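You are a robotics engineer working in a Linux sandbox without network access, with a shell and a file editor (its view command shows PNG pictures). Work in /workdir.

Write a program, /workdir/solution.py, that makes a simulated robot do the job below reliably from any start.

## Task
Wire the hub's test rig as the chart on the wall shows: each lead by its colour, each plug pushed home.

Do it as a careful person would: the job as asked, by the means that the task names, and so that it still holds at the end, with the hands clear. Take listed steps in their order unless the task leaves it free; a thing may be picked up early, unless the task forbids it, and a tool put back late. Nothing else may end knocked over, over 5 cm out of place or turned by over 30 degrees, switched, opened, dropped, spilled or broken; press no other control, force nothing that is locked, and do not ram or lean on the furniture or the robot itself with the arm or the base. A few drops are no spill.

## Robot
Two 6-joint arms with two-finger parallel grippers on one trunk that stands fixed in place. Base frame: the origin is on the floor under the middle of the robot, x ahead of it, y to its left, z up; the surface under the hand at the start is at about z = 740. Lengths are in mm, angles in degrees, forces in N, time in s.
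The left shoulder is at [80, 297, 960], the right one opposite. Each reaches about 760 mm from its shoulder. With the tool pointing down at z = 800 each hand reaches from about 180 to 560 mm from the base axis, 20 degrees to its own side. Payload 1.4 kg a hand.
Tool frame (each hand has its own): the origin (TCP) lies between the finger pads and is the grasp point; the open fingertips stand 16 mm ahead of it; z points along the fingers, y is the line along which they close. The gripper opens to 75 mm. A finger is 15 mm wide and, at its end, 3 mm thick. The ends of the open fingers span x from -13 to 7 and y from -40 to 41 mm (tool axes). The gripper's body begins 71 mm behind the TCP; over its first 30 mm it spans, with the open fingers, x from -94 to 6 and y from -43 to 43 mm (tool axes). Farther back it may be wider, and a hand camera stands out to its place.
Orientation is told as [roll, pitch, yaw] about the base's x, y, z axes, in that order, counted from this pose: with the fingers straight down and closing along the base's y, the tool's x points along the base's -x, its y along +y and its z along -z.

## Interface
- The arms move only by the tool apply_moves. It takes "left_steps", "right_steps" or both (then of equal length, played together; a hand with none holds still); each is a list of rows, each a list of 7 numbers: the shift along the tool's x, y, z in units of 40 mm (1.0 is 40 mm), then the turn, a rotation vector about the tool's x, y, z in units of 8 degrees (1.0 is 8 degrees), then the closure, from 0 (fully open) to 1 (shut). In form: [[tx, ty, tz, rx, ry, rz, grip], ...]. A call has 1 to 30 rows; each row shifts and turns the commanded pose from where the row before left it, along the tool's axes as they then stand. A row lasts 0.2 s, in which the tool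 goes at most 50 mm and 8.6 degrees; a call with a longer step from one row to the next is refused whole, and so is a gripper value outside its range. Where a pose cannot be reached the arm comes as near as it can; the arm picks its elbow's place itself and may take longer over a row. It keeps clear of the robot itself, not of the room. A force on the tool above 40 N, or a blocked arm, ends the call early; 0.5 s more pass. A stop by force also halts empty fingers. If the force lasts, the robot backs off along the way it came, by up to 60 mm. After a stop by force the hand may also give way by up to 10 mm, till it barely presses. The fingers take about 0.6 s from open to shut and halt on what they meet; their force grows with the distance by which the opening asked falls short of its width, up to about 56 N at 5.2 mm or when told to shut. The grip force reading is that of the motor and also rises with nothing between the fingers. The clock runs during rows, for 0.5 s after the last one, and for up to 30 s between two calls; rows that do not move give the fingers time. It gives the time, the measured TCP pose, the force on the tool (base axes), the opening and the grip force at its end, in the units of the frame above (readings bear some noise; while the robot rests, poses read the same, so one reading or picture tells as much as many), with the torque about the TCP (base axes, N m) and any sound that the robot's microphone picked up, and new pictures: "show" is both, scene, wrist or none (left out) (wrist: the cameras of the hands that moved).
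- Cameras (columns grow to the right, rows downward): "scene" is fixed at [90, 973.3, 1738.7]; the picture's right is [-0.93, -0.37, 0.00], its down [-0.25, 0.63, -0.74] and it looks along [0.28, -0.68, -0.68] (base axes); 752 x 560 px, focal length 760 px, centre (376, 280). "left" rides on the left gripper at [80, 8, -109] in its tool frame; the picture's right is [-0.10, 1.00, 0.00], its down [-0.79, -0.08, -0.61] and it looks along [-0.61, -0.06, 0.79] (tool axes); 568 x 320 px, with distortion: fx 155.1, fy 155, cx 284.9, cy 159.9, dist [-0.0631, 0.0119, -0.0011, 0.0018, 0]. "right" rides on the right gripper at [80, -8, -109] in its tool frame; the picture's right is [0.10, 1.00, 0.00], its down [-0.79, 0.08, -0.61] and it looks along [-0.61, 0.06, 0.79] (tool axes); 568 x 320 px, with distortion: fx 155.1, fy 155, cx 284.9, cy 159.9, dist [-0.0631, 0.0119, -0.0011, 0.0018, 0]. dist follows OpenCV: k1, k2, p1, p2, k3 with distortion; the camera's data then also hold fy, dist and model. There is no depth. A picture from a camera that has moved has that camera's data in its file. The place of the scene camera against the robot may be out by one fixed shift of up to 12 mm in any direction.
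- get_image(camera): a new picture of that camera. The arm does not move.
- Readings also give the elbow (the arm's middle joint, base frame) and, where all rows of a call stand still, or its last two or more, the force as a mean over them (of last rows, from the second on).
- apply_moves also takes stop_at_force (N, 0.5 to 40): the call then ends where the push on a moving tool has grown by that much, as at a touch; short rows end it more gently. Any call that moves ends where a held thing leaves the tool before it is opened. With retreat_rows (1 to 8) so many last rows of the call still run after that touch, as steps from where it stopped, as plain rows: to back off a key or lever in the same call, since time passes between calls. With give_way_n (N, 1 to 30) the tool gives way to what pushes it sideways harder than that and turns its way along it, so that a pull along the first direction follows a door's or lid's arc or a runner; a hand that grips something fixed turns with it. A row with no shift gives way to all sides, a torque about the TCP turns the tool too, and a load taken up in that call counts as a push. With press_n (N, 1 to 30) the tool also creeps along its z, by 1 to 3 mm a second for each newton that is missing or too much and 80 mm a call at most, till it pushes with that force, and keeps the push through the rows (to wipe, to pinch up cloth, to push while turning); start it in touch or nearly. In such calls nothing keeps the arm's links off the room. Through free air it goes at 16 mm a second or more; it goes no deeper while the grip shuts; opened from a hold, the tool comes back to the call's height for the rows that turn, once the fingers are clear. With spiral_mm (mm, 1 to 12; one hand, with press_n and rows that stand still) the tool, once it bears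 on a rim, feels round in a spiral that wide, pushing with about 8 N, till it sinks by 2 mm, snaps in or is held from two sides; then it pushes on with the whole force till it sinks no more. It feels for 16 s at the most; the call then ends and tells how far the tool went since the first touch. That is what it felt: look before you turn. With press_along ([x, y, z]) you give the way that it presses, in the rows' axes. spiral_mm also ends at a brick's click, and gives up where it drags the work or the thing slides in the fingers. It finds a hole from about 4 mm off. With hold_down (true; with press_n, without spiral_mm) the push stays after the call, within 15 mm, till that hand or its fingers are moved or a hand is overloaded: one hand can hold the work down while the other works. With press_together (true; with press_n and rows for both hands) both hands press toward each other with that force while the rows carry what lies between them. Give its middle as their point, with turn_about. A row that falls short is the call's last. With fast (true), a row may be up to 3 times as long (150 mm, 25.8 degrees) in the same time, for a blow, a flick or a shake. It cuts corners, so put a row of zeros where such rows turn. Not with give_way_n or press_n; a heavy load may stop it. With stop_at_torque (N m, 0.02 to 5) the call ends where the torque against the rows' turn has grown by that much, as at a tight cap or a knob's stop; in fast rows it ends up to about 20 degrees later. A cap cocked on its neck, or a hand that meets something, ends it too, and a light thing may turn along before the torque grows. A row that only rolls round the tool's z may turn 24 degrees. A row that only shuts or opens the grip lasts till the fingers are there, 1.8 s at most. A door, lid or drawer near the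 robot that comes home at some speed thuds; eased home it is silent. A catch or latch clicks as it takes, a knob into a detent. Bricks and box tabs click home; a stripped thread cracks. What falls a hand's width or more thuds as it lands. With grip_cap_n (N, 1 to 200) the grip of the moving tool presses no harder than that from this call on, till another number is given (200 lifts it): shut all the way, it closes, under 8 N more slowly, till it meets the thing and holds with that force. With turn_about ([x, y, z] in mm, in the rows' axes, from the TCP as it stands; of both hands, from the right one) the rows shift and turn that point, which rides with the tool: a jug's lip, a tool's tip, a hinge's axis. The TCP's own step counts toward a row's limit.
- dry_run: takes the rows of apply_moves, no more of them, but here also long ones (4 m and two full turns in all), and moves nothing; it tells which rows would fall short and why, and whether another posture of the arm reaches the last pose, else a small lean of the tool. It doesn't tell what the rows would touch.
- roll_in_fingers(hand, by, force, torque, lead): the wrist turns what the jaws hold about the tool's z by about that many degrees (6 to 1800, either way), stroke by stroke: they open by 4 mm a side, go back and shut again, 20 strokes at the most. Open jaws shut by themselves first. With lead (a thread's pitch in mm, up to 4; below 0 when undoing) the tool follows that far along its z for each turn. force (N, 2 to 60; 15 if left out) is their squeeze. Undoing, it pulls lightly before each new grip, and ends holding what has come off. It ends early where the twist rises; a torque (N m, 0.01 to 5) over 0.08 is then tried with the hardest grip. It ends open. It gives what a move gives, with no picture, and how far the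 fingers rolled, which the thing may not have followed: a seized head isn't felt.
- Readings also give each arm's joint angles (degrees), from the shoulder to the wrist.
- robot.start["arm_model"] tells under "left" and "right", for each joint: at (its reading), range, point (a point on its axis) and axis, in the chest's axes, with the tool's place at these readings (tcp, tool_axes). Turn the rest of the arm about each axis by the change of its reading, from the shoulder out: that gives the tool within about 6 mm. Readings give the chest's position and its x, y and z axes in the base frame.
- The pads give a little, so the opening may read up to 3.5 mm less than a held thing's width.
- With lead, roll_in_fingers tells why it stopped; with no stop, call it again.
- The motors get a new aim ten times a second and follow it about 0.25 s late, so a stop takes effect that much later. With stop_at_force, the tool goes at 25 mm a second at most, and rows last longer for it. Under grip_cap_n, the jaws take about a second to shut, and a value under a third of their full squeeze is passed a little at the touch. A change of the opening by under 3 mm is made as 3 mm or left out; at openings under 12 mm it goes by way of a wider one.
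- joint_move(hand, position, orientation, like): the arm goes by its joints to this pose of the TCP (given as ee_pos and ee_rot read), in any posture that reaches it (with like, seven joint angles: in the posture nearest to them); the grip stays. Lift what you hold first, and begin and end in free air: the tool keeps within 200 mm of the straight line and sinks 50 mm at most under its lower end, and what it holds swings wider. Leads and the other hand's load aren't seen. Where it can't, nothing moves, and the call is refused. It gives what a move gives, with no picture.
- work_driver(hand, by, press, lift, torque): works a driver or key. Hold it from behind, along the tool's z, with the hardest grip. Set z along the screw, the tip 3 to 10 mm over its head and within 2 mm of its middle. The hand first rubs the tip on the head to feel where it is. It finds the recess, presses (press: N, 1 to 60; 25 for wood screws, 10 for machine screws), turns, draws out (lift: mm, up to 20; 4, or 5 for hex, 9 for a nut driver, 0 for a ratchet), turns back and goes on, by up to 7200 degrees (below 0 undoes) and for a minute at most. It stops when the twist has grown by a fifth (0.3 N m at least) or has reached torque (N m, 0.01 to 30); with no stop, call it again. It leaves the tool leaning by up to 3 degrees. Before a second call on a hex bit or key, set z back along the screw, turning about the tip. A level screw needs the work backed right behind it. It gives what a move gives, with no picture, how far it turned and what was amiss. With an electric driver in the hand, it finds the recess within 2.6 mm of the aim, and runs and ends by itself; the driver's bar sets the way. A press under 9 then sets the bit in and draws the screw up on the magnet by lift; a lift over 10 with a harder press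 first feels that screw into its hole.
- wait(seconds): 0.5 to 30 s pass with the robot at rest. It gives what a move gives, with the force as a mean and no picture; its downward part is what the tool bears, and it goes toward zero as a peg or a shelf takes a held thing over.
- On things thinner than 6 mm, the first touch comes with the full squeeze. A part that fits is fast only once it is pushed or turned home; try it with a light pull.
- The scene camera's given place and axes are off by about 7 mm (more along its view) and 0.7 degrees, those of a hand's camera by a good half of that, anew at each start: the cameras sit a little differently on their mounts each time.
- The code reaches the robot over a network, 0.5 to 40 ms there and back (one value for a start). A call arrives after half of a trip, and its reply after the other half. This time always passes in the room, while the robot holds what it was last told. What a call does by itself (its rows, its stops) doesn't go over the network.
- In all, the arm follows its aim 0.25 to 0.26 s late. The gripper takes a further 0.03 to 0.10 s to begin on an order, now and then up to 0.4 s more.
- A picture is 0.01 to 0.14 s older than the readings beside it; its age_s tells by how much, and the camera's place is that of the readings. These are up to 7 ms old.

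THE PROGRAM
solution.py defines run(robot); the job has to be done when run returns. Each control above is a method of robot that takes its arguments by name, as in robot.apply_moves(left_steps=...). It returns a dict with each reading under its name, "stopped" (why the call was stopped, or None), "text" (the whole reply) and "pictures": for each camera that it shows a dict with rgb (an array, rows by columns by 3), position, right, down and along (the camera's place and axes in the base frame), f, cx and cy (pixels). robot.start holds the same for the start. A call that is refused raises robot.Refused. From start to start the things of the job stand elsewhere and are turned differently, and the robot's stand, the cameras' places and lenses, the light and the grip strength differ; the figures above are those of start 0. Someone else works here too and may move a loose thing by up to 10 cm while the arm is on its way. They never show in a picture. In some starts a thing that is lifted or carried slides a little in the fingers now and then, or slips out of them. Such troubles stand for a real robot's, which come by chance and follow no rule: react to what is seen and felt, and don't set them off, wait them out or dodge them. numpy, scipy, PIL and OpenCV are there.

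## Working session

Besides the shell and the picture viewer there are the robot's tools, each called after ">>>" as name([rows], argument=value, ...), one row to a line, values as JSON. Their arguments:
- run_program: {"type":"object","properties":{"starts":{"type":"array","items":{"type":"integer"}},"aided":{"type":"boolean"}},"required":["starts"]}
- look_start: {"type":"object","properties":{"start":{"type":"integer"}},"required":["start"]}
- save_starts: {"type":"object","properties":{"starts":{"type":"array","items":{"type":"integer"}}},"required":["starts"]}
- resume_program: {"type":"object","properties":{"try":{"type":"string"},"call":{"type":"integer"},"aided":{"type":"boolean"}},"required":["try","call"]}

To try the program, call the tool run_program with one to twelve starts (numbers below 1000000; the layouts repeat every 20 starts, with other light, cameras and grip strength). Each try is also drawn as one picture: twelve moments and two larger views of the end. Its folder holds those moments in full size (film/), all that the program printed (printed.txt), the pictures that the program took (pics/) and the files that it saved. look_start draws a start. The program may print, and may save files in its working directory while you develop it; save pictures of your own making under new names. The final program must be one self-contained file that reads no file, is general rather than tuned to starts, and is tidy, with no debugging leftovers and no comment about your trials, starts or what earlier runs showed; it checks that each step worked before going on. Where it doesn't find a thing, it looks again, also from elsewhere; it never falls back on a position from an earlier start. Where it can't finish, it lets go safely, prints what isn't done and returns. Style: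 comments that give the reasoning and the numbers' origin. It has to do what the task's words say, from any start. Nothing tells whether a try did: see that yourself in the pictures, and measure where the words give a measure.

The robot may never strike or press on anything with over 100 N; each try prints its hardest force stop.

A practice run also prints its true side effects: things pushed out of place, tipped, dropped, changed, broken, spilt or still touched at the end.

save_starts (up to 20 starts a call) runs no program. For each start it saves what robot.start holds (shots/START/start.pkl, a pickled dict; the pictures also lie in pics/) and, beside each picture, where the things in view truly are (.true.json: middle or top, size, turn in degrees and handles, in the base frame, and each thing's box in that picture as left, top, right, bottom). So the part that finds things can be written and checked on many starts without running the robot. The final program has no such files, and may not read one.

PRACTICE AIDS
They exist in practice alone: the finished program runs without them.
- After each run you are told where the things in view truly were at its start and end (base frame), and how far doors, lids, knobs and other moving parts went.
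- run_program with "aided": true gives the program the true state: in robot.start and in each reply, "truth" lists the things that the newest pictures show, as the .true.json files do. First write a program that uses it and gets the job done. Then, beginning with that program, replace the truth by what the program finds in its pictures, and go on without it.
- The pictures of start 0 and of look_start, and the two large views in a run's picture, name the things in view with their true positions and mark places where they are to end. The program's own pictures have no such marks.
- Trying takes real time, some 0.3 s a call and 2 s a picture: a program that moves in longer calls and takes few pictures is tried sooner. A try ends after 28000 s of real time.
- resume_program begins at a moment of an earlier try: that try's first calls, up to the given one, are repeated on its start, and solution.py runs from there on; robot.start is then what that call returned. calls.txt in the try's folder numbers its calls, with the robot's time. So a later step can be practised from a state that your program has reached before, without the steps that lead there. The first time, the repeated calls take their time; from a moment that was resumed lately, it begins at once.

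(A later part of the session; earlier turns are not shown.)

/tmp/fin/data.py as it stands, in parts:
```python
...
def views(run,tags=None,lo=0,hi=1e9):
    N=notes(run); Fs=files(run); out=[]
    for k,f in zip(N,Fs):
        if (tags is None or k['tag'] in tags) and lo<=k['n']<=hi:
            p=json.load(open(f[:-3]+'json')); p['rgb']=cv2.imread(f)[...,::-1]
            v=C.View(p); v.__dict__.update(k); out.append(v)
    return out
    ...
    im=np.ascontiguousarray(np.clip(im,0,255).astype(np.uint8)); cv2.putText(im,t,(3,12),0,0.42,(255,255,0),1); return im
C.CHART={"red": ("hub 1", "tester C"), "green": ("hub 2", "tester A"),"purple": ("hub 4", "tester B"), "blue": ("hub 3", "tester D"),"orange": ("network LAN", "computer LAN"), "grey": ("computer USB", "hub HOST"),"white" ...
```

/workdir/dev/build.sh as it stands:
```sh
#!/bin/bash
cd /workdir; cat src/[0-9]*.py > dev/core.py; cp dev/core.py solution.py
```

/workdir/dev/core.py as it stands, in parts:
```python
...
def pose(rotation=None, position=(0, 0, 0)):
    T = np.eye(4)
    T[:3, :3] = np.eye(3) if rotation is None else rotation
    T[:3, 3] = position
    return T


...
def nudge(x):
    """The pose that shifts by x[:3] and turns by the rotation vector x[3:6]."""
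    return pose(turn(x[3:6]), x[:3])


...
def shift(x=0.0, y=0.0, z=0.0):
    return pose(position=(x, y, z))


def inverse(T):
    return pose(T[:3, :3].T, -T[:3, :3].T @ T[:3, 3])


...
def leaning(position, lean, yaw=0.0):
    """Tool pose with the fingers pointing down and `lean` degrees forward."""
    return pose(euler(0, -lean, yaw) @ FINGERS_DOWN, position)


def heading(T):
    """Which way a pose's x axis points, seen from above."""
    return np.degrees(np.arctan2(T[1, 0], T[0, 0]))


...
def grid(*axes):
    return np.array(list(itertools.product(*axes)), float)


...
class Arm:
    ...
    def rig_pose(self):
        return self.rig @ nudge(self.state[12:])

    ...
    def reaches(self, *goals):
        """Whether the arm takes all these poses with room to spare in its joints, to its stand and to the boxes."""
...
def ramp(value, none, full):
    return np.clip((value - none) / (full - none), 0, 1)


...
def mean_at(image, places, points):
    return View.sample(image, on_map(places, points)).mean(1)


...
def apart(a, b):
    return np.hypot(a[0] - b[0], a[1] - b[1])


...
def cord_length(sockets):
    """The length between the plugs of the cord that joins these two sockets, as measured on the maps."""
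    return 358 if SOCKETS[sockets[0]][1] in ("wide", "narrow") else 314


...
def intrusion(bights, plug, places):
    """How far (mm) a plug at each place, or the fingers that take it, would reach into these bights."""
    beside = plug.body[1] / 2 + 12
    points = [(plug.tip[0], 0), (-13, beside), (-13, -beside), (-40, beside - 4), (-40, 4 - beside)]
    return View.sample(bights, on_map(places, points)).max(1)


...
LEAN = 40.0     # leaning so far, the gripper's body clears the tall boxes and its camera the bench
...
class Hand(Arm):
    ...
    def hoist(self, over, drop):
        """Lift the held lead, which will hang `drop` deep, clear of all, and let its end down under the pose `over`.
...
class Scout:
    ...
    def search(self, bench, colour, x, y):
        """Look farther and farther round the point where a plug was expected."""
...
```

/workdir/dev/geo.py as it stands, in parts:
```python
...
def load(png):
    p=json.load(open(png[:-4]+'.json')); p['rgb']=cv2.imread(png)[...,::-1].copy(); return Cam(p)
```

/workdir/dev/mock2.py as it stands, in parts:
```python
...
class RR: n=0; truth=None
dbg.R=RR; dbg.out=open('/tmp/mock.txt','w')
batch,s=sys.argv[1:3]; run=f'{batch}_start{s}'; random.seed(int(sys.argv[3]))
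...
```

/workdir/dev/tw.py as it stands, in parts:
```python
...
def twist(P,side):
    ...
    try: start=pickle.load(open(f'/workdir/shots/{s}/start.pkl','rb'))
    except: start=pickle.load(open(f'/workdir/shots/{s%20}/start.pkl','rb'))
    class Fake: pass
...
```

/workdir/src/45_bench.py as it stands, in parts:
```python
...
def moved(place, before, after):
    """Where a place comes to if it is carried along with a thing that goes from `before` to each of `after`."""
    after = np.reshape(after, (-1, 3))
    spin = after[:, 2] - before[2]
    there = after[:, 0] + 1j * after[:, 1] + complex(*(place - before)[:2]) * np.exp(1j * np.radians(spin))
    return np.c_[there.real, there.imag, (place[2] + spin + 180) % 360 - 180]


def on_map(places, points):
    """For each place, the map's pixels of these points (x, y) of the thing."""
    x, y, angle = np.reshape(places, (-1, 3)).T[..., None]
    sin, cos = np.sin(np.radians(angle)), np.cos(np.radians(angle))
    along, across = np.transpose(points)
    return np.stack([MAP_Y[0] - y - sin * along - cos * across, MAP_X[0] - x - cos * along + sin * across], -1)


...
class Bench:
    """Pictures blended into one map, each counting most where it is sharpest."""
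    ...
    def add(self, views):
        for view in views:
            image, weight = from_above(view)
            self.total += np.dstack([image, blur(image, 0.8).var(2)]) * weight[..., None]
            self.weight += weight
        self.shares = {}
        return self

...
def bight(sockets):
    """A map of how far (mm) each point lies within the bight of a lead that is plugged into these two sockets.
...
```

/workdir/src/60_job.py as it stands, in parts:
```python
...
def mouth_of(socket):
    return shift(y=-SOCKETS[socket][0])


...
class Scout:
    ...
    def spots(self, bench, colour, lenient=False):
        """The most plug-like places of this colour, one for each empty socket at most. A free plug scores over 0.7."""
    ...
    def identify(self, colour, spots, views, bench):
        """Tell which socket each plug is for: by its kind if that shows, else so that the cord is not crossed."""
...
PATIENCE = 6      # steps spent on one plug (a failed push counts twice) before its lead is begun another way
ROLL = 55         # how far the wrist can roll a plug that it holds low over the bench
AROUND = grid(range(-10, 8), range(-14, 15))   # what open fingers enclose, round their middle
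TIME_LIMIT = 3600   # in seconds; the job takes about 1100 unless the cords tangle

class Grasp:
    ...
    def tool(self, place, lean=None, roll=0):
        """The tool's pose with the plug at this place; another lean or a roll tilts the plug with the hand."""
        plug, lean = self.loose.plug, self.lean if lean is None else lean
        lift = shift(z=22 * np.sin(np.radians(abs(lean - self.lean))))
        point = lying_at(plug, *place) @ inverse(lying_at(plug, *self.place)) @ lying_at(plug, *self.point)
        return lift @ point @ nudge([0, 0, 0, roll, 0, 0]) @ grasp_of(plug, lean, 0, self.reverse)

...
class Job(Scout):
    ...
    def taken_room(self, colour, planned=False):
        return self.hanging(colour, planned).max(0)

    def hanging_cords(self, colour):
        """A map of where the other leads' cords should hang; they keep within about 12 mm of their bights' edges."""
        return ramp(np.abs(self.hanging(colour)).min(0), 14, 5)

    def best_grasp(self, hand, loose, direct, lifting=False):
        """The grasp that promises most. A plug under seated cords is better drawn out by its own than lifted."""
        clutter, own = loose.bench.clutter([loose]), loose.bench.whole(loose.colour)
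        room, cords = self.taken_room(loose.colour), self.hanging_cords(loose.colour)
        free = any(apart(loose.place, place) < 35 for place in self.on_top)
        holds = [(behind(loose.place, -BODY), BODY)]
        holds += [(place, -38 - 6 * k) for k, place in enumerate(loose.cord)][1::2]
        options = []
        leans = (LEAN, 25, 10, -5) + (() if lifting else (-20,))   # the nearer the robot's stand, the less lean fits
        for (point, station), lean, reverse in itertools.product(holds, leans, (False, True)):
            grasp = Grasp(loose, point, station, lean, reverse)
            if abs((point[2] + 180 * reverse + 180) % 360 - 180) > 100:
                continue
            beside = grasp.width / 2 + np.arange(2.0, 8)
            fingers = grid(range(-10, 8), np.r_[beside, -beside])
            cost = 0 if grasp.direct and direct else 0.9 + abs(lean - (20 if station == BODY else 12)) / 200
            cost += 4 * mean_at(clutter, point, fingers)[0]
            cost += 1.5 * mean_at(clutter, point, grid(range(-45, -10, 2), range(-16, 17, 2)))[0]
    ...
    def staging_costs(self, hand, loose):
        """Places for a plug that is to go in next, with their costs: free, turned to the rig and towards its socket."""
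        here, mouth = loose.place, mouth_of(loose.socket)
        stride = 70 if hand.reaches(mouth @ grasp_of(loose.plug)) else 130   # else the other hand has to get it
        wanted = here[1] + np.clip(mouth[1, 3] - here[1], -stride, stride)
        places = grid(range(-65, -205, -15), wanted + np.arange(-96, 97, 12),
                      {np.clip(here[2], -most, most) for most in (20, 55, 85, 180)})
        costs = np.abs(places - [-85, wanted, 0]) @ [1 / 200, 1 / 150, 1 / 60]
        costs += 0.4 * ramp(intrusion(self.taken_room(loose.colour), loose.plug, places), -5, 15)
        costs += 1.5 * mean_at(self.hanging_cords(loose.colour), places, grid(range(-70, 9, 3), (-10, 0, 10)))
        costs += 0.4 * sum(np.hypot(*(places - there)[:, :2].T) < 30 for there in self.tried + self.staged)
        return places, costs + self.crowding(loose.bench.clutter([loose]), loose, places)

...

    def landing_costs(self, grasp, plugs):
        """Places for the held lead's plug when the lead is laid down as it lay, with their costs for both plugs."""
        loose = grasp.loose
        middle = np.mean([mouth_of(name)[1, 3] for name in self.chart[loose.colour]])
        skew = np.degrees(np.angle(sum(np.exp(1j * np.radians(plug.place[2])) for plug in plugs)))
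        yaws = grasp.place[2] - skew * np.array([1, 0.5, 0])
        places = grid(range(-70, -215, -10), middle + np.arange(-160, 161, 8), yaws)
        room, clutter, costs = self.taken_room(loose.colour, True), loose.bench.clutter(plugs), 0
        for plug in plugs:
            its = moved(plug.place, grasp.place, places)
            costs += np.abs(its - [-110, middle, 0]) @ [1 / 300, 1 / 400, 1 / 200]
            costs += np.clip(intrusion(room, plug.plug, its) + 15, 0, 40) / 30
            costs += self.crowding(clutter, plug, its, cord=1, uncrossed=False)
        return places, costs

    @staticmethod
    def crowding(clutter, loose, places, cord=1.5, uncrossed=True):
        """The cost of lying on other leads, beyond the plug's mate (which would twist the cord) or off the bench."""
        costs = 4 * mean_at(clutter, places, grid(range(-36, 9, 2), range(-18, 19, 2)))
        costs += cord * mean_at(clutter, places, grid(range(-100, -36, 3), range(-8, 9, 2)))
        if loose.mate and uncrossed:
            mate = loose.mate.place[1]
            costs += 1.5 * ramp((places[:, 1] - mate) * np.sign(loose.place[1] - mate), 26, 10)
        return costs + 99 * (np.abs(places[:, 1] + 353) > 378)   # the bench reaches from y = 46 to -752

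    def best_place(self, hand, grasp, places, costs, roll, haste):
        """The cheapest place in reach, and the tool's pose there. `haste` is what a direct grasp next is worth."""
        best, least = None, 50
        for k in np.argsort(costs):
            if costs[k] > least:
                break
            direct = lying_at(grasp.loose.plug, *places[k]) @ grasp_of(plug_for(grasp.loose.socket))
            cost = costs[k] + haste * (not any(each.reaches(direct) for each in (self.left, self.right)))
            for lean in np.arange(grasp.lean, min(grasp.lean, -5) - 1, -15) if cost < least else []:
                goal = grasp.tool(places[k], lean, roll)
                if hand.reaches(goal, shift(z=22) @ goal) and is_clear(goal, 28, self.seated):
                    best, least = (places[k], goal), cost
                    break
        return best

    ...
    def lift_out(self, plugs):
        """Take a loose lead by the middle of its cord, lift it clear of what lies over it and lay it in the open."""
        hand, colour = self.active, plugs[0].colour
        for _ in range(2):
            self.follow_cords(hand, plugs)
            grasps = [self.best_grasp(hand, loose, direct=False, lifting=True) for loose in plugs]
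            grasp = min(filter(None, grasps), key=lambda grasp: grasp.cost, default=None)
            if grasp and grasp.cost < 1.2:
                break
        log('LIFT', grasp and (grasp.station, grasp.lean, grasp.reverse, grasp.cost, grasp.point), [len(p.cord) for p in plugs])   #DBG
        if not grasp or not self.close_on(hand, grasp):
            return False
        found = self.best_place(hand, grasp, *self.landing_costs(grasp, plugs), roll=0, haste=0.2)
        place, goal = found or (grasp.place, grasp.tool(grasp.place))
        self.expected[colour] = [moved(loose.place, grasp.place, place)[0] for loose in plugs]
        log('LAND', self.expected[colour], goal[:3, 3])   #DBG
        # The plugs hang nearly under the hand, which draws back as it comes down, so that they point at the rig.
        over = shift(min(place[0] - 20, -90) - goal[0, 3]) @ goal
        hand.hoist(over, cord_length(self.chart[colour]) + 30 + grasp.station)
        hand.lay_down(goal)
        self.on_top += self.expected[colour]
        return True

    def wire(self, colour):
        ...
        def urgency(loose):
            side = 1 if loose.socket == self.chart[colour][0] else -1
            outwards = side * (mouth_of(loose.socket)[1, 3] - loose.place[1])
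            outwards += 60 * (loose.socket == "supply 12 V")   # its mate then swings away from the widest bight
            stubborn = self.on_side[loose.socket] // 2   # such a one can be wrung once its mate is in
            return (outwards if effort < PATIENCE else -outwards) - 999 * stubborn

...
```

View /workdir/dev/a.png

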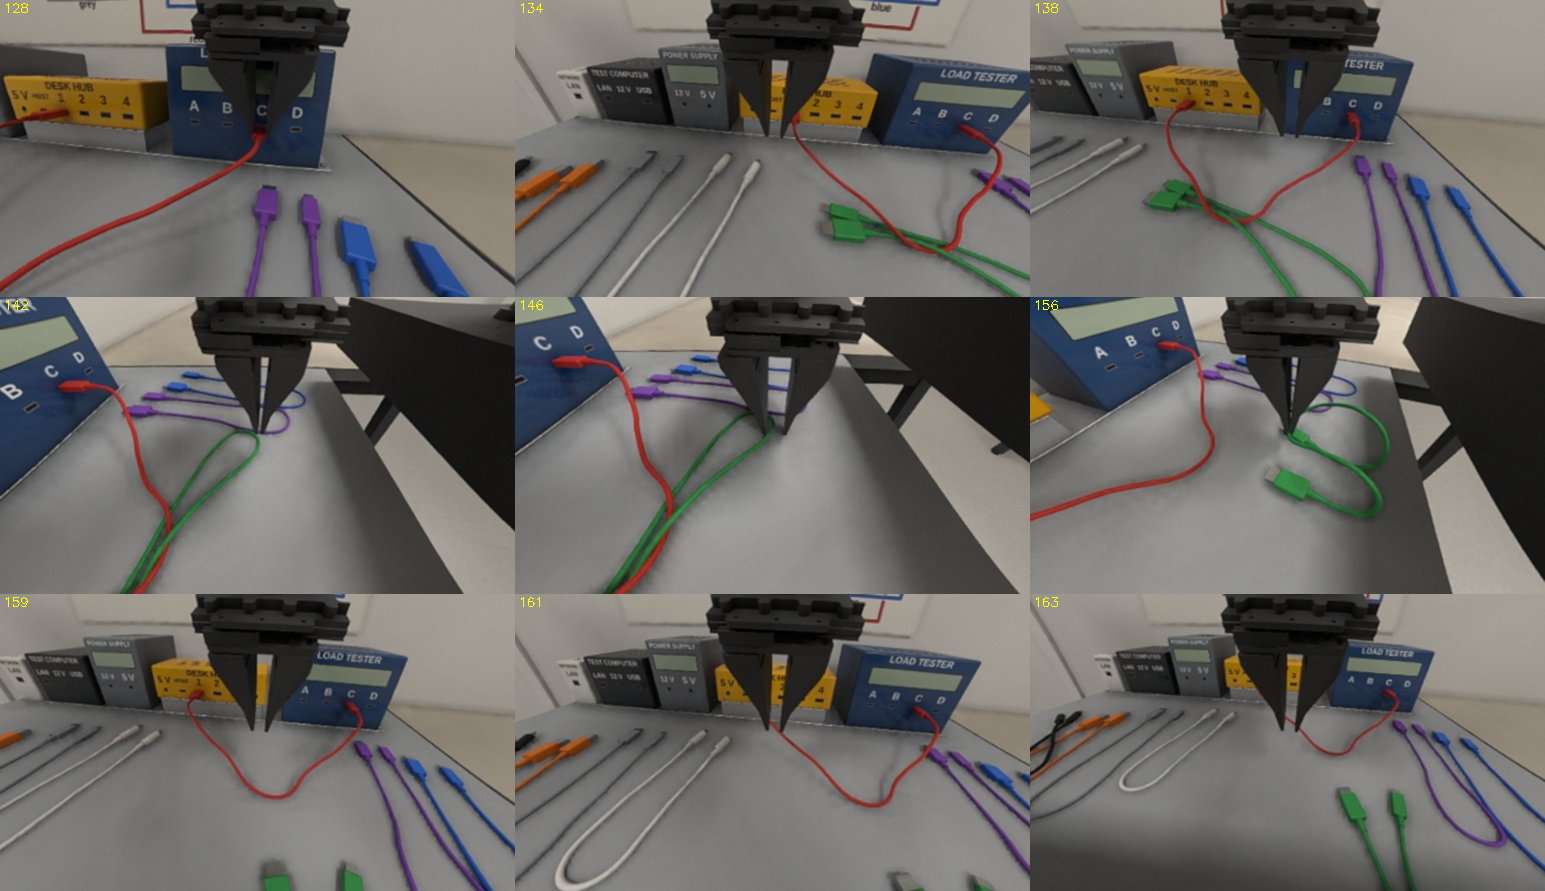

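```bash
cd /workdir && cat > dev/lands.py <<'EOF'
import sys,re,glob,numpy as np
for b in sys.argv[1:]:
  for d in sorted(glob.glob(f'runs/{b}_start*')):
    L=open(d+'/out.txt').read().split('\n'); rig=[l for l in L if ' RIG ' in l]
    rx=float(re.findall(r'\[\s*([\d.]+)',rig[0])[0]) if rig else 0
    for k,l in enumerate(L):
        if ' LAND ' in l:
            lift=[x for x in L[:k] if ' LIFT ' in x][-1]; before=[x for x in L[:k] if ' SIGHT ' in x][-1]
            nxt=next((x for x in L[k:] if ' SIGHT ' in x or 'NOT FOUND' in x),'')
            br=lambda x:[[round(float(v)) for v in m.split()] for m in re.findall(r'\[(.*?)\]',x.split('truth')[0])]
            *pl,goal=br(l); st=re.search(r'\((\S+) (\S+) (\w+)',lift)
            print(d[5:].replace('_start',':'),l.split()[0],round(rx),'st',st[1],'hy',br(lift)[0][2],'was',[p[2] for p in br(before)],'plan',pl[0],'goal',goal[:2],'back',min(pl[0][0]-20,-90)-goal[0],'->',br(nxt), 'THUD' if any('thud' in x for x in L[k:k+4]) else '')
EOF
python3 dev/lands.py 031 037 | cut -c1-190
```

```text
031:40 557 499 st -164 hy 58 was [-29] plan [-100, -130, 0] goal [-248, -169] back 128 -> [[-79, -194, -9], [-95, -130, -7]] 
031:40 584 499 st -128 hy 9 was [-9, -7] plan [-90, -146, -1] goal [-216, -154] back 106 -> [[-90, -154, -1]] 
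031:43 511 536 st -128 hy 9 was [9, 6] plan [-130, -146, 1] goal [-256, -143] back 106 -> [[-124, -149, -15], [-127, -131, -11]] 
031:50 512 486 st -56 hy -37 was [-38, -37] plan [-109, -138, 0] goal [-165, -99] back 36 -> [[-112, -96, 2]] 
031:56 413 536 st -176 hy -93 was [-59, -36] plan [-108, -332, -11] goal [-269, -365] back 141 -> [[-106, -372, 5]] 
031:56 623 536 st -176 hy 105 was [1, 42] plan [-97, -109, 1] goal [-278, -123] back 161 -> [[-120, -117, -5]] 
031:64 766 552 st -188 hy 98 was [2] plan [-110, -122, 0] goal [-281, -145] back 151 -> [[-117, -154, -12], [-121, -205, -10]] 
031:64 789 552 st -116 hy 0 was [-12, -10] plan [-120, -90, -1] goal [-238, -94] back 98 -> [[-121, -124, -20], [-101, -97, 3]] 
031:67 517 539 st -176 hy 135 was [79, 63] plan [-117, -135, 8] goal [-277, -96] back 140 -> [[-121, -129, 6], [-115, -68, 2]] 
031:68 228 489 st -164 hy -23 was [127, -65] plan [-166, -601, -159] goal [-235, -662] back 49 -> [[-131, -670, -37], [-101, -623, 4]] 
031:71 154 480 st -152 hy 74 was [-107, 95] plan [-187, -463, -107] goal [-193, -511] back -14 -> [[-205, -538, -75], [-220, -461, 145]] 
031:71 873 480 st -92 hy 21 was [36] plan [-110, -138, 0] goal [-198, -124] back 68 -> [[-94, -128, -25]] 
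031:73 540 542 st -128 hy 110 was [-89, 95] plan [-170, -83, 88] goal [-184, -54] back -6 -> [[-89, -151, -69]] 
031:75 531 492 st -188 hy -92 was [-38, -38] plan [-110, -138, -38] goal [-239, -18] back 109 -> [[-84, -101, -26], [-74, -80, -30]] 
031:79 128 533 st -128 hy 14 was [23, 28] plan [-120, -398, -2] goal [-246, -384] back 106 -> [[-131, -379, 19], [-130, -356, 5]] 
031:79 486 533 st -104 hy 6 was [0, -166] plan [-80, -192, 42] goal [-157, -266] back 57 -> [[-235, -249, 178], [-93, -291, -34]] 
031:79 618 533 st -152 hy 48 was [-168, -9] plan [-162, -230, -168] goal [-214, -307] back 32 -> [[-108, -277, -17], [-114, -315, -34]] 
031:79 812 533 st -188 hy 106 was [-4, 1] plan [-105, -131, -4] goal [-276, -119] back 151 -> [[-116, -154, 0], [-118, -97, -8]] 
031:79 907 533 st -56 hy 96 was [96, 154] plan [-180, -208, 33] goal [-229, -240] back 29 -> [[-259, -253, -158], [-213, -308, -15]] 
031:97 446 531 st -44 hy 55 was [43, -119] plan [-200, -404, 62] goal [-220, -445] back 0 -> [[-230, -418, 116], [-144, -547, 27]] 
031:97 735 531 st -128 hy -23 was [-35, -24] plan [-110, -333, -5] goal [-236, -328] back 106 -> [[-113, -295, 22], [-108, -328, 7]] 
031:97 820 531 st -92 hy -1 was [-1, -2] plan [-110, -138, -1] goal [-205, -136] back 75 -> [[-99, -155, -26]] 
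037:129 444 548 st -140 hy -57 was [-57, 110] plan [-80, -320, -71] goal [-120, -187] back 20 -> [[-96, -206, -112], [-135, -94, -110]] 
037:129 609 548 st -56 hy -168 was [-28, -168] plan [-25, -261, 21] goal [-184, -178] back 94 -> [[-97, -376, -27]] 
037:129 887 548 st -188 hy -39 was [36, 86] plan [-130, -138, 36] goal [-268, -245] back 118 -> [[-185, -224, -6], [-146, -247, 48]] 
037:129 916 548 st -104 hy 0 was [-6, 48] plan [-158, -102, -27] goal [-230, -155] back 52 -> [[-123, -157, 38], [-152, -89, 53]] 
037:130 540 487 st -80 hy -40 was [-37, -37] plan [-109, -138, 0] goal [-189, -99] back 60 -> [[-123, -135, -44], [-58, -130, 19]] 
037:131 149 492 st -152 hy 75 was [-110, 93] plan [-169, -439, -110] goal [-171, -487] back -18 -> [[-186, -520, -85], [-167, -464, -59]] 
037:131 314 492 st -68 hy -19 was [109, -22] plan [-188, -467, 88] goal [-188, -529] back -20 -> [[-166, -501, -47], [-249, -511, 172]] 
037:131 446 492 st -152 hy 39 was [32, 36] plan [-108, -549, 32] goal [-213, -436] back 85 -> [[-120, -454, 93], [-110, -507, -70]] 
037:131 864 492 st -92 hy 0 was [18] plan [-110, -138, 0] goal [-200, -133] back 70 -> [[-101, -149, -32]] 
037:132 556 541 st -56 hy -8 was [-14] plan [-110, -138, 0] goal [-169, -140] back 39 -> [[-119, -173, -56], [-110, -132, 11]] 
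037:133 481 544 st -116 hy 106 was [-89, 94] plan [-169, -85, 88] goal [-180, -66] back -9 -> [[-202, -172, -90], [-157, -170, -95]] 
037:134 560 540 st -188 hy 99 was [0] plan [-110, -114, 0] goal [-280, -139] back 150 -> [[-119, -204, -17], [-119, -140, -17]] 
037:134 587 540 st -104 hy -2 was [-17, -17] plan [-121, -143, 0] goal [-242, -89] back 101 -> [[-145, -116, -20], [-115, -64, 17]] 
037:135 422 487 st -188 hy 58 was [-41, -37] plan [-80, -349, -41] goal [-228, -263] back 128 -> [[-83, -263, -37], [-92, -313, -2]] 
037:135 451 487 st -188 hy -116 was [-37, -2] plan [-91, -331, -37] goal [-232, -304] back 121 -> [[-93, -255, -29], [-99, -314, -8]] 
037:135 480 487 st -188 hy -113 was [-29, -8] plan [-94, -322, -29] goal [-236, -305] back 122 -> [[-102, -250, -27], [-107, -313, -6]] 
037:135 605 487 st -188 hy -89 was [-38, -38] plan [-110, -146, -38] goal [-240, -25] back 110 -> [[-76, -44, -40], [-116, 47, -84]] 
037:135 632 487 st -176 hy -91 was [-40, -84] plan [-70, -226, -40] goal [-205, -123] back 115 -> [[-48, -190, -15], [-37, -143, -2]] 
037:135 657 487 st -140 hy -14 was [-15, -2] plan [-81, -137, -15] goal [-206, -71] back 105 -> [[-75, -105, -36], [-79, -62, -5]] 
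037:136 446 534 st -176 hy -100 was [-59, -37] plan [-118, -326, -11] goal [-278, -358] back 140 -> [[-135, -345, -22], [-118, -382, -10]] 
037:136 570 534 st -176 hy 106 was [2, 40] plan [-100, -123, 2] goal [-279, -141] back 159 -> [[-121, -118, 9]] 
037:137 561 553 st -116 hy 2 was [-2, -2] plan [-110, -138, -2] goal [-225, -136] back 95 -> [[-97, -138, -8]] 
037:138 185 536 st -128 hy -18 was [0] plan [-110, -582, 0] goal [-240, -574] back 110 -> [[-130, -552, -6], [-126, -584, 10]] 
037:138 544 536 st -188 hy -86 was [10, 11] plan [-110, -138, 0] goal [-279, -110] back 149 -> [[-115, -102, 15], [-120, -70, 2]] 
037:139 129 531 st -116 hy 17 was [23, 28] plan [-120, -398, -3] goal [-238, -385] back 98 -> [[-170, -465, -26], [-132, -356, -4]] 
037:139 634 531 st -164 hy 62 was [-47, -19] plan [-151, -321, -31] goal [-230, -261] back 59 -> [[-130, -308, -55], [-167, -229, -62]] 
037:139 657 531 st -188 hy 91 was [-55, -62] plan [-93, -342, 4] goal [-148, -420] back 35 -> [[-163, -261, -65]] THUD
037:139 836 531 st -188 hy -93 was [-6] plan [-110, -138, 0] goal [-283, -122] back 153 -> [[-115, -161, -10], [-130, -89, -12]] 
```

```bash
cd /workdir && python3 - <<'EOF'
p='src/60_job.py'; s=open(p).read()
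a=s.index('    def landing_costs'); b=s.index('    @staticmethod\n    def crowding')
s=s[:a]+'''    def landing_costs(self, grasp, plugs, trailing):
        """Places for the held point of a lifted lead, with their costs for the plugs, which lie `trailing` from it."""
        loose = grasp.loose
        middle = np.mean([mouth_of(name)[1, 3] for name in self.chart[loose.colour]])
        skew = np.degrees(np.arctan2(*(grasp.place - grasp.point)[1::-1]))
        yaws = grasp.point[2] - skew * np.linspace(1, 0, 5)   # the first turns the held leg to the rig
        places = grid(np.arange(-70, -215, -10) - trailing[0, 0], middle + np.arange(-160, 161, 8), yaws)
        room, clutter = self.taken_room(loose.colour, True), loose.bench.clutter(plugs)
        costs = np.abs(places[:, 2] - yaws[0]) / 100
        for its in places * [1, 1, 0] + trailing[:, None]:
            costs += np.abs(its - [-110, middle, 0]) @ [1 / 300, 1 / 400, 0]
            costs += np.clip(intrusion(room, loose.plug, its) + 15, 0, 40) / 30
            costs += self.crowding(clutter, loose, its, cord=1, uncrossed=False)
            costs += ramp(self.active.rig[0, 3] + its[:, 0], 360, 300)   # the U behind them would climb the stand
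        return places, costs

'''+s[b:]
old=s[s.index('        found = self.best_place(hand, grasp, *self.landing_costs'):s.index('        hand.hoist(over, cord_length(self.chart[colour]) + 30')]
new='''        # The plugs hang nearly under the hand, which draws back by a leg's length as it comes down: so they point
        # at the rig, however the lead lay. Let straight down, the cord would fold and keep a twist.
        trailing = grid([apart(grasp.place, grasp.point)], (20, -20), [0])
        places, costs = self.landing_costs(grasp, plugs, trailing)
        grasp.place = grasp.point
        place, goal = self.best_place(hand, grasp, places, costs, 0, 0) or (grasp.place, grasp.tool(grasp.place))
        self.expected[colour] = list(place * [1, 1, 0] + trailing)
        log('LAND', self.expected[colour], goal[:3, 3], place[2] - places[0, 2])   #DBG
        over = shift(min(self.expected[colour][0][0] - 20, -90) - goal[0, 3]) @ goal
'''
s=s.replace(old,new)
open(p,'w').write(s)
EOF
grep -n "moved(" src/*.py; sed -n '/def lift_out/,/def wire/p' src/60_job.py
```

```text
src/45_bench.py:80:def moved(place, before, after):
    def lift_out(self, plugs):
        """Take a loose lead by the middle of its cord, lift it clear of what lies over it and lay it in the open."""
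        hand, colour = self.active, plugs[0].colour
        for _ in range(2):
            self.follow_cords(hand, plugs)
            grasps = [self.best_grasp(hand, loose, direct=False, lifting=True) for loose in plugs]
            grasp = min(filter(None, grasps), key=lambda grasp: grasp.cost, default=None)
            if grasp and grasp.cost < 1.2:
                break
        log('LIFT', grasp and (grasp.station, grasp.lean, grasp.reverse, grasp.cost, grasp.point), [len(p.cord) for p in plugs])   #DBG
        if not grasp or not self.close_on(hand, grasp):
            return False
        # The plugs hang nearly under the hand, which draws back by a leg's length as it comes down: so they point
        # at the rig, however the lead lay. Let straight down, the cord would fold and keep a twist.
        trailing = grid([apart(grasp.place, grasp.point)], (20, -20), [0])
        places, costs = self.landing_costs(grasp, plugs, trailing)
        grasp.place = grasp.point
        place, goal = self.best_place(hand, grasp, places, costs, 0, 0) or (grasp.place, grasp.tool(grasp.place))
        self.expected[colour] = list(place * [1, 1, 0] + trailing)
        log('LAND', self.expected[colour], goal[:3, 3], place[2] - places[0, 2])   #DBG
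        over = shift(min(self.expected[colour][0][0] - 20, -90) - goal[0, 3]) @ goal
        hand.hoist(over, cord_length(self.chart[colour]) + 30 + grasp.station)
        hand.lay_down(goal)
        self.on_top += self.expected[colour]
        return True

    def wire(self, colour):
```

```bash
cd /workdir && python3 - <<'EOF'
p='src/60_job.py'; s=open(p).read()
s=s.replace("trailing = grid([apart(grasp.place, grasp.point)], (20, -20), [0])","trailing = grid([min(-grasp.station, 165)], (20, -20), [0])")
s=s.replace("grid(np.arange(-70, -215, -10) - trailing[0, 0]","grid(np.arange(-40, -215, -10) - trailing[0, 0]")
open(p,'w').write(s)
p='src/45_bench.py'; s=open(p).read()
a=s.index('def moved('); b=s.index('def on_map(')
open(p,'w').write(s[:a]+s[b:])
EOF
bash dev/build.sh && cd dev && cat > t3.py <<'EOF'
# the new landing plan on recorded situations
from data import *
import dbg, time
class RR: n=0; truth=None
dbg.R=RR; dbg.out=open('/tmp/mock.txt','w')
CH={"red": ("hub 1", "tester C"), "green": ("hub 2", "tester A"),"purple": ("hub 4", "tester B"), "blue": ("hub 3", "tester D"),"orange": ("network LAN", "computer LAN"), "grey": ("computer USB", "hub HOST"),"white": ("supply 5 V", "hub 5 V"), "black": ("computer 12 V", "supply 12 V")}
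for run,n,colour in (('037_start131',149,'green'),('037_start131',446,'green'),('037_start133',481,'orange'),('037_start129',444,'grey'),('037_start135',605,'black'),('037_start139',129,'green'),('037_start130',540,'black'),('037_start136',446,'grey')):
    s=int(run.split('start')[1]); start=pickle.load(open(f'/workdir/shots/{s%20}/start.pkl','rb'))
    class Fake:
        Refused=RuntimeError
    Fake.start=start; J=C.Job(Fake()); V=views(run,['hover','search'],n-20,n-5); v=V[-1]
    h=J.active=getattr(J,v.side); h.state=v.state.copy(); h.rig=v.rig@C.inverse(C.nudge(v.state[12:]))
    J.chart=CH; J.bights={c:C.bight(x) for c,x in CH.items()}
    J.seated={x for c in list(C.LEADS)[:list(C.LEADS).index(colour)] for x in CH[c]}
    J.expected={c:[np.array([-100.,C.mouth_of(x)[1,3],0]) for x in ss] for c,ss in CH.items()}
    B=C.Bench().add(V); sp=J.spots(B,colour,True); plugs=J.identify(colour,sp,V,B)
    J.follow_cords=lambda *a:None; J.close_on=lambda *a:True
    h.hoist=lambda over,drop: print('  over',over[:3,3].round(),drop); h.lay_down=lambda g: print('  goal',g[:3,3].round(),round(C.heading(g@C.pose(C.FINGERS_DOWN))))
    print(run,colour,[p.place.round() for p in plugs]); t=time.time(); J.lift_out(plugs); print('  ',open('/tmp/mock.txt').read().split('\n')[-3:-1],round(time.time()-t,1))
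EOF
python3 t3.py
```

```text
037_start131 green [array([-139., -398.,   91.]), array([-148., -503., -110.])]
  over [ -90. -359.  -25.] 236
  goal [-221. -359.  -25.] -10
   ['0 LIFT (-152 10 False 0.71 [-149.42 -548.55   76.34]) (27 13)', '0 LAND ([ -70.  -338.5    0. ] [ -70.  -378.5    0. ]) [-220.62 -358.73  -25.14] 0.00'] 0.4
037_start131 green [array([ -57., -397.,   36.]), array([ -75., -595.,   32.])]
  over [ -90. -358.  -25.] 236
  goal [-221. -358.  -25.] 4
   ['0 LIFT (-152 10 False 0.71 [-180.72 -483.47   38.84]) (27 5)', '0 LAND ([ -70.  -338.5    0. ] [ -70.  -378.5    0. ]) [-220.61 -358.41  -25.14] 0.00'] 0.5
037_start133 orange [array([-147.,  -61., -104.])]
  over [-160.    3.  -25.] 288
  goal [-197.    3.  -25.] 128
   ['0 LIFT (-56 10 True 1.84 [-133.99   -6.64 -103.72]) (5)', '0 LAND ([-140.   22.    0.] [-140.  -18.    0.]) [-196.86    3.1   -25.14] -51.86'] 3.2
037_start129 grey [array([-160., -161.,  113.]), array([ -93., -277.,  -57.])]
  over [-130. -216.  -31.] 248
  goal [-249. -216.  -31.] 3
   ['0 LIFT (-140 -5 False 1.00 [-162.27 -156.03  -57.05]) (17 27)', '0 LAND ([-110. -196.    0.] [-110. -236.    0.]) [-248.61 -215.92  -30.83] 0.00'] 0.3
037_start135 black [array([-51., -15., -38.]), array([-75., -46., -38.])]
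  over [ -90. -105.  -25.] 156
  goal [-236. -105.  -25.] 113
   ['0 LIFT (-188 10 True 0.49 [-204.95   77.69  -89.25]) (27 27)', '0 LAND ([-70. -86.   0.] [ -70. -126.    0.]) [-235.54 -104.71  -25.14] -21.89'] 0.4
037_start139 green [array([-137., -361.,   28.]), array([-114., -428.,   23.])]
  over [-130. -366.  -31.] 272
  goal [-229. -366.  -31.] -2
   ['0 LIFT (-116 10 False 1.04 [-223.72 -465.27   16.82]) (20 21)', '0 LAND ([-110.  -346.5    0. ] [-110.  -386.5    0. ]) [-228.78 -366.41  -30.57] 0.00'] 0.2
037_start130 black [array([-164.,  -27.,  -37.]), array([-187.,  -59.,  -37.])]
  over [-130. -114.  -31.] 264
  goal [-189. -114.  -31.] -3
   ['0 LIFT (-80 -5 False 1.27 [-227.94   20.97  -39.93]) (27 15)', '0 LAND ([-110.  -94.    0.] [-110. -134.    0.]) [-188.61 -114.08  -30.83] 0.00'] 0.3
037_start136 grey [array([-165., -230., -125.])]
  over [-140. -208.  -15.] 224
  goal [-285. -208.  -15.] 178
   ['0 LIFT (-164 40.00 True 1.02 [ -54.06 -110.07 -134.32]) (23)', '0 LAND ([-120. -188.    0.] [-120. -228.    0.]) [-285.39 -207.96  -15.28] 0.00'] 0.3
```

```bash
cd /workdir && python3 - <<'EOF'
p='src/60_job.py'; s=open(p).read()
s=s.replace("""        costs += 1.5 * mean_at(self.hanging_cords(loose.colour), places, grid(range(-70, 9, 3), (-10, 0, 10)))
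""","""        costs += 1.5 * mean_at(self.hanging_cords(loose.colour), places, FOOTPRINT)
""")
s=s.replace("""            costs += np.clip(intrusion(room, loose.plug, its) + 15, 0, 40) / 30
""","""            costs += np.clip(intrusion(room, loose.plug, its) + 15, 0, 40) / 40
            costs += 1.5 * mean_at(self.hanging_cords(loose.colour), its, FOOTPRINT)
""")
s=s.replace("""TIME_LIMIT = 3600 ""","""FOOTPRINT = grid(range(-70, 9, 3), (-10, 0, 10))   # a lying plug and the first of its cord, round its shoulder
TIME_LIMIT = 3600 """)
open(p,'w').write(s)
EOF
bash dev/build.sh && cd dev && python3 t3.py | grep -v "LIFT\|over" | paste - - | cut -c1-170; python3 mock.py 037 131 1 900 2>&1 | head -3
```

```text
037_start131 green [array([-139., -398.,   91.]), array([-148., -503., -110.])]	  goal [-221. -359.  -25.] -10
037_start131 green [array([ -57., -397.,   36.]), array([ -75., -595.,   32.])]	  goal [-221. -358.  -25.] 4
037_start133 orange [array([-147.,  -61., -104.])]	  goal [-197.    3.  -25.] 128
037_start129 grey [array([-160., -161.,  113.]), array([ -93., -277.,  -57.])]	  goal [-249. -216.  -31.] 3
037_start135 black [array([-51., -15., -38.]), array([-75., -46., -38.])]	  goal [-236. -105.  -25.] 113
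037_start139 green [array([-137., -361.,   28.]), array([-114., -428.,   23.])]	  goal [-229. -366.  -31.] -2
037_start130 black [array([-164.,  -27.,  -37.]), array([-187.,  -59.,  -37.])]	  goal [-189. -114.  -31.] -3
037_start136 grey [array([-165., -230., -125.])]	  goal [-285. -208.  -15.] 178
Not done: the red lead is not in hub 1.
Not checked: the red lead is in tester C, but may not be right home.
Not done: the green lead is not in hub 2.
```

```bash
cd /workdir/dev && cat >> t3.py <<'EOF'
    if n==149:
        print(h.rig_pose()[:3,3], h.seat[:3,3])
        for y in (-300,-330,-360,-400,-440,-480,-520):
            its=np.array([[-70,y,0.]]); l=plugs[0]
            print(y, C.intrusion(J.taken_room(colour,True),l.plug,its), C.mean_at(J.hanging_cords(colour),its,C.FOOTPRINT), J.crowding(B.clutter(plugs),l,its,1,False), h.reaches(C.leaning([-221,y,-25],10,-10)))
        break
EOF
python3 t3.py
```

```text
037_start131 green [array([-139., -398.,   91.]), array([-148., -503., -110.])]
  over [ -90. -359.  -25.] 236
  goal [-221. -359.  -25.] -10
   ['0 LIFT (-152 10 False 0.71 [-149.42 -548.55   76.34]) (27 13)', '0 LAND ([ -70.  -338.5    0. ] [ -70.  -378.5    0. ]) [-220.62 -358.73  -25.14] 0.00'] 0.4
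[472.59 281.16 785.75] [  80.08   -9.06 -109.55]
-300 [-59.5] [0.] [1.17] False
-330 [-34.91] [0.] [0.87] False
-360 [-10.34] [0.03] [0.15] False
-400 [21.65] [0.37] [0.58] False
-440 [51.69] [0.22] [0.18] False
-480 [80.35] [0.] [0.03] False
-520 [56.47] [0.17] [0.17] False
```

```bash
cd /workdir && python3 - <<'EOF'
p='src/60_job.py'; s=open(p).read()
s=s.replace("""        leans = (LEAN, 25, 10, -5) + (() if lifting else (-20,))   # the nearer the robot's stand, the less lean fits
        for (point, station), lean, reverse in itertools.product(holds, leans, (False, True)):""","""        for (point, station), lean, reverse in itertools.product(holds, LEANS, (False, True)):""")
s=s.replace("""            for lean in np.arange(grasp.lean, min(grasp.lean, -5) - 1, -15) if cost < least else []:""","""            for lean in LEANS[LEANS.index(grasp.lean):][:4] if cost < least else []:""")
s=s.replace("""ROLL = 55  ""","""LEANS = (LEAN, 25, 10, -5, -20)   # the nearer the robot's stand, the less lean fits
ROLL = 55  """)
open(p,'w').write(s)
EOF
bash dev/build.sh && cd dev && sed -i '/if n==149/,$d' t3.py && python3 t3.py | grep -v "over" | sed -E "s/'0 LAND.*//" | paste - - - | sed -E 's/array//g; s/ +/ /g' | cut -c1-190
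```

```text
037_start131 green [([-139., -398., 91.]), ([-148., -503., -110.])]	 goal [-257. -359. -19.] -10	 ['0 LIFT (-152 10 False 0.71 [-149.42 -548.55 76.34]) (27 13)', 
037_start131 green [([ -57., -397., 36.]), ([ -75., -595., 32.])]	 goal [-267. -374. -19.] 4	 ['0 LIFT (-152 10 False 0.71 [-180.72 -483.47 38.84]) (27 5)', 
037_start133 orange [([-147., -61., -104.])]	 goal [-197. 3. -25.] 128	 ['0 LIFT (-56 10 True 1.84 [-133.99 -6.64 -103.72]) (5)', 
037_start129 grey [([-160., -161., 113.]), ([ -93., -277., -57.])]	 goal [-270. -216. -30.] -5	 ['0 LIFT (-188 -20 False 0.88 [-191.11 -117.87 -63.05]) (17 27)', 
037_start135 black [([-51., -15., -38.]), ([-75., -46., -38.])]	 goal [-238. -101. -19.] 124	 ['0 LIFT (-188 10 True 0.49 [-204.95 77.69 -89.25]) (27 27)', 
037_start139 green [([-137., -361., 28.]), ([-114., -428., 23.])]	 goal [-229. -366. -31.] -2	 ['0 LIFT (-116 10 False 1.04 [-223.72 -465.27 16.82]) (20 21)', 
037_start130 black [([-164., -27., -37.]), ([-187., -59., -37.])]	 goal [-209. -114. -30.] -3	 ['0 LIFT (-104 -20 False 1.27 [-246.73 35.88 -39.93]) (27 15)', 
037_start136 grey [([-165., -230., -125.])]	 goal [-285. -208. -15.] 178	 ['0 LIFT (-164 40.00 True 1.02 [ -54.06 -110.07 -134.32]) (23)', 
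```

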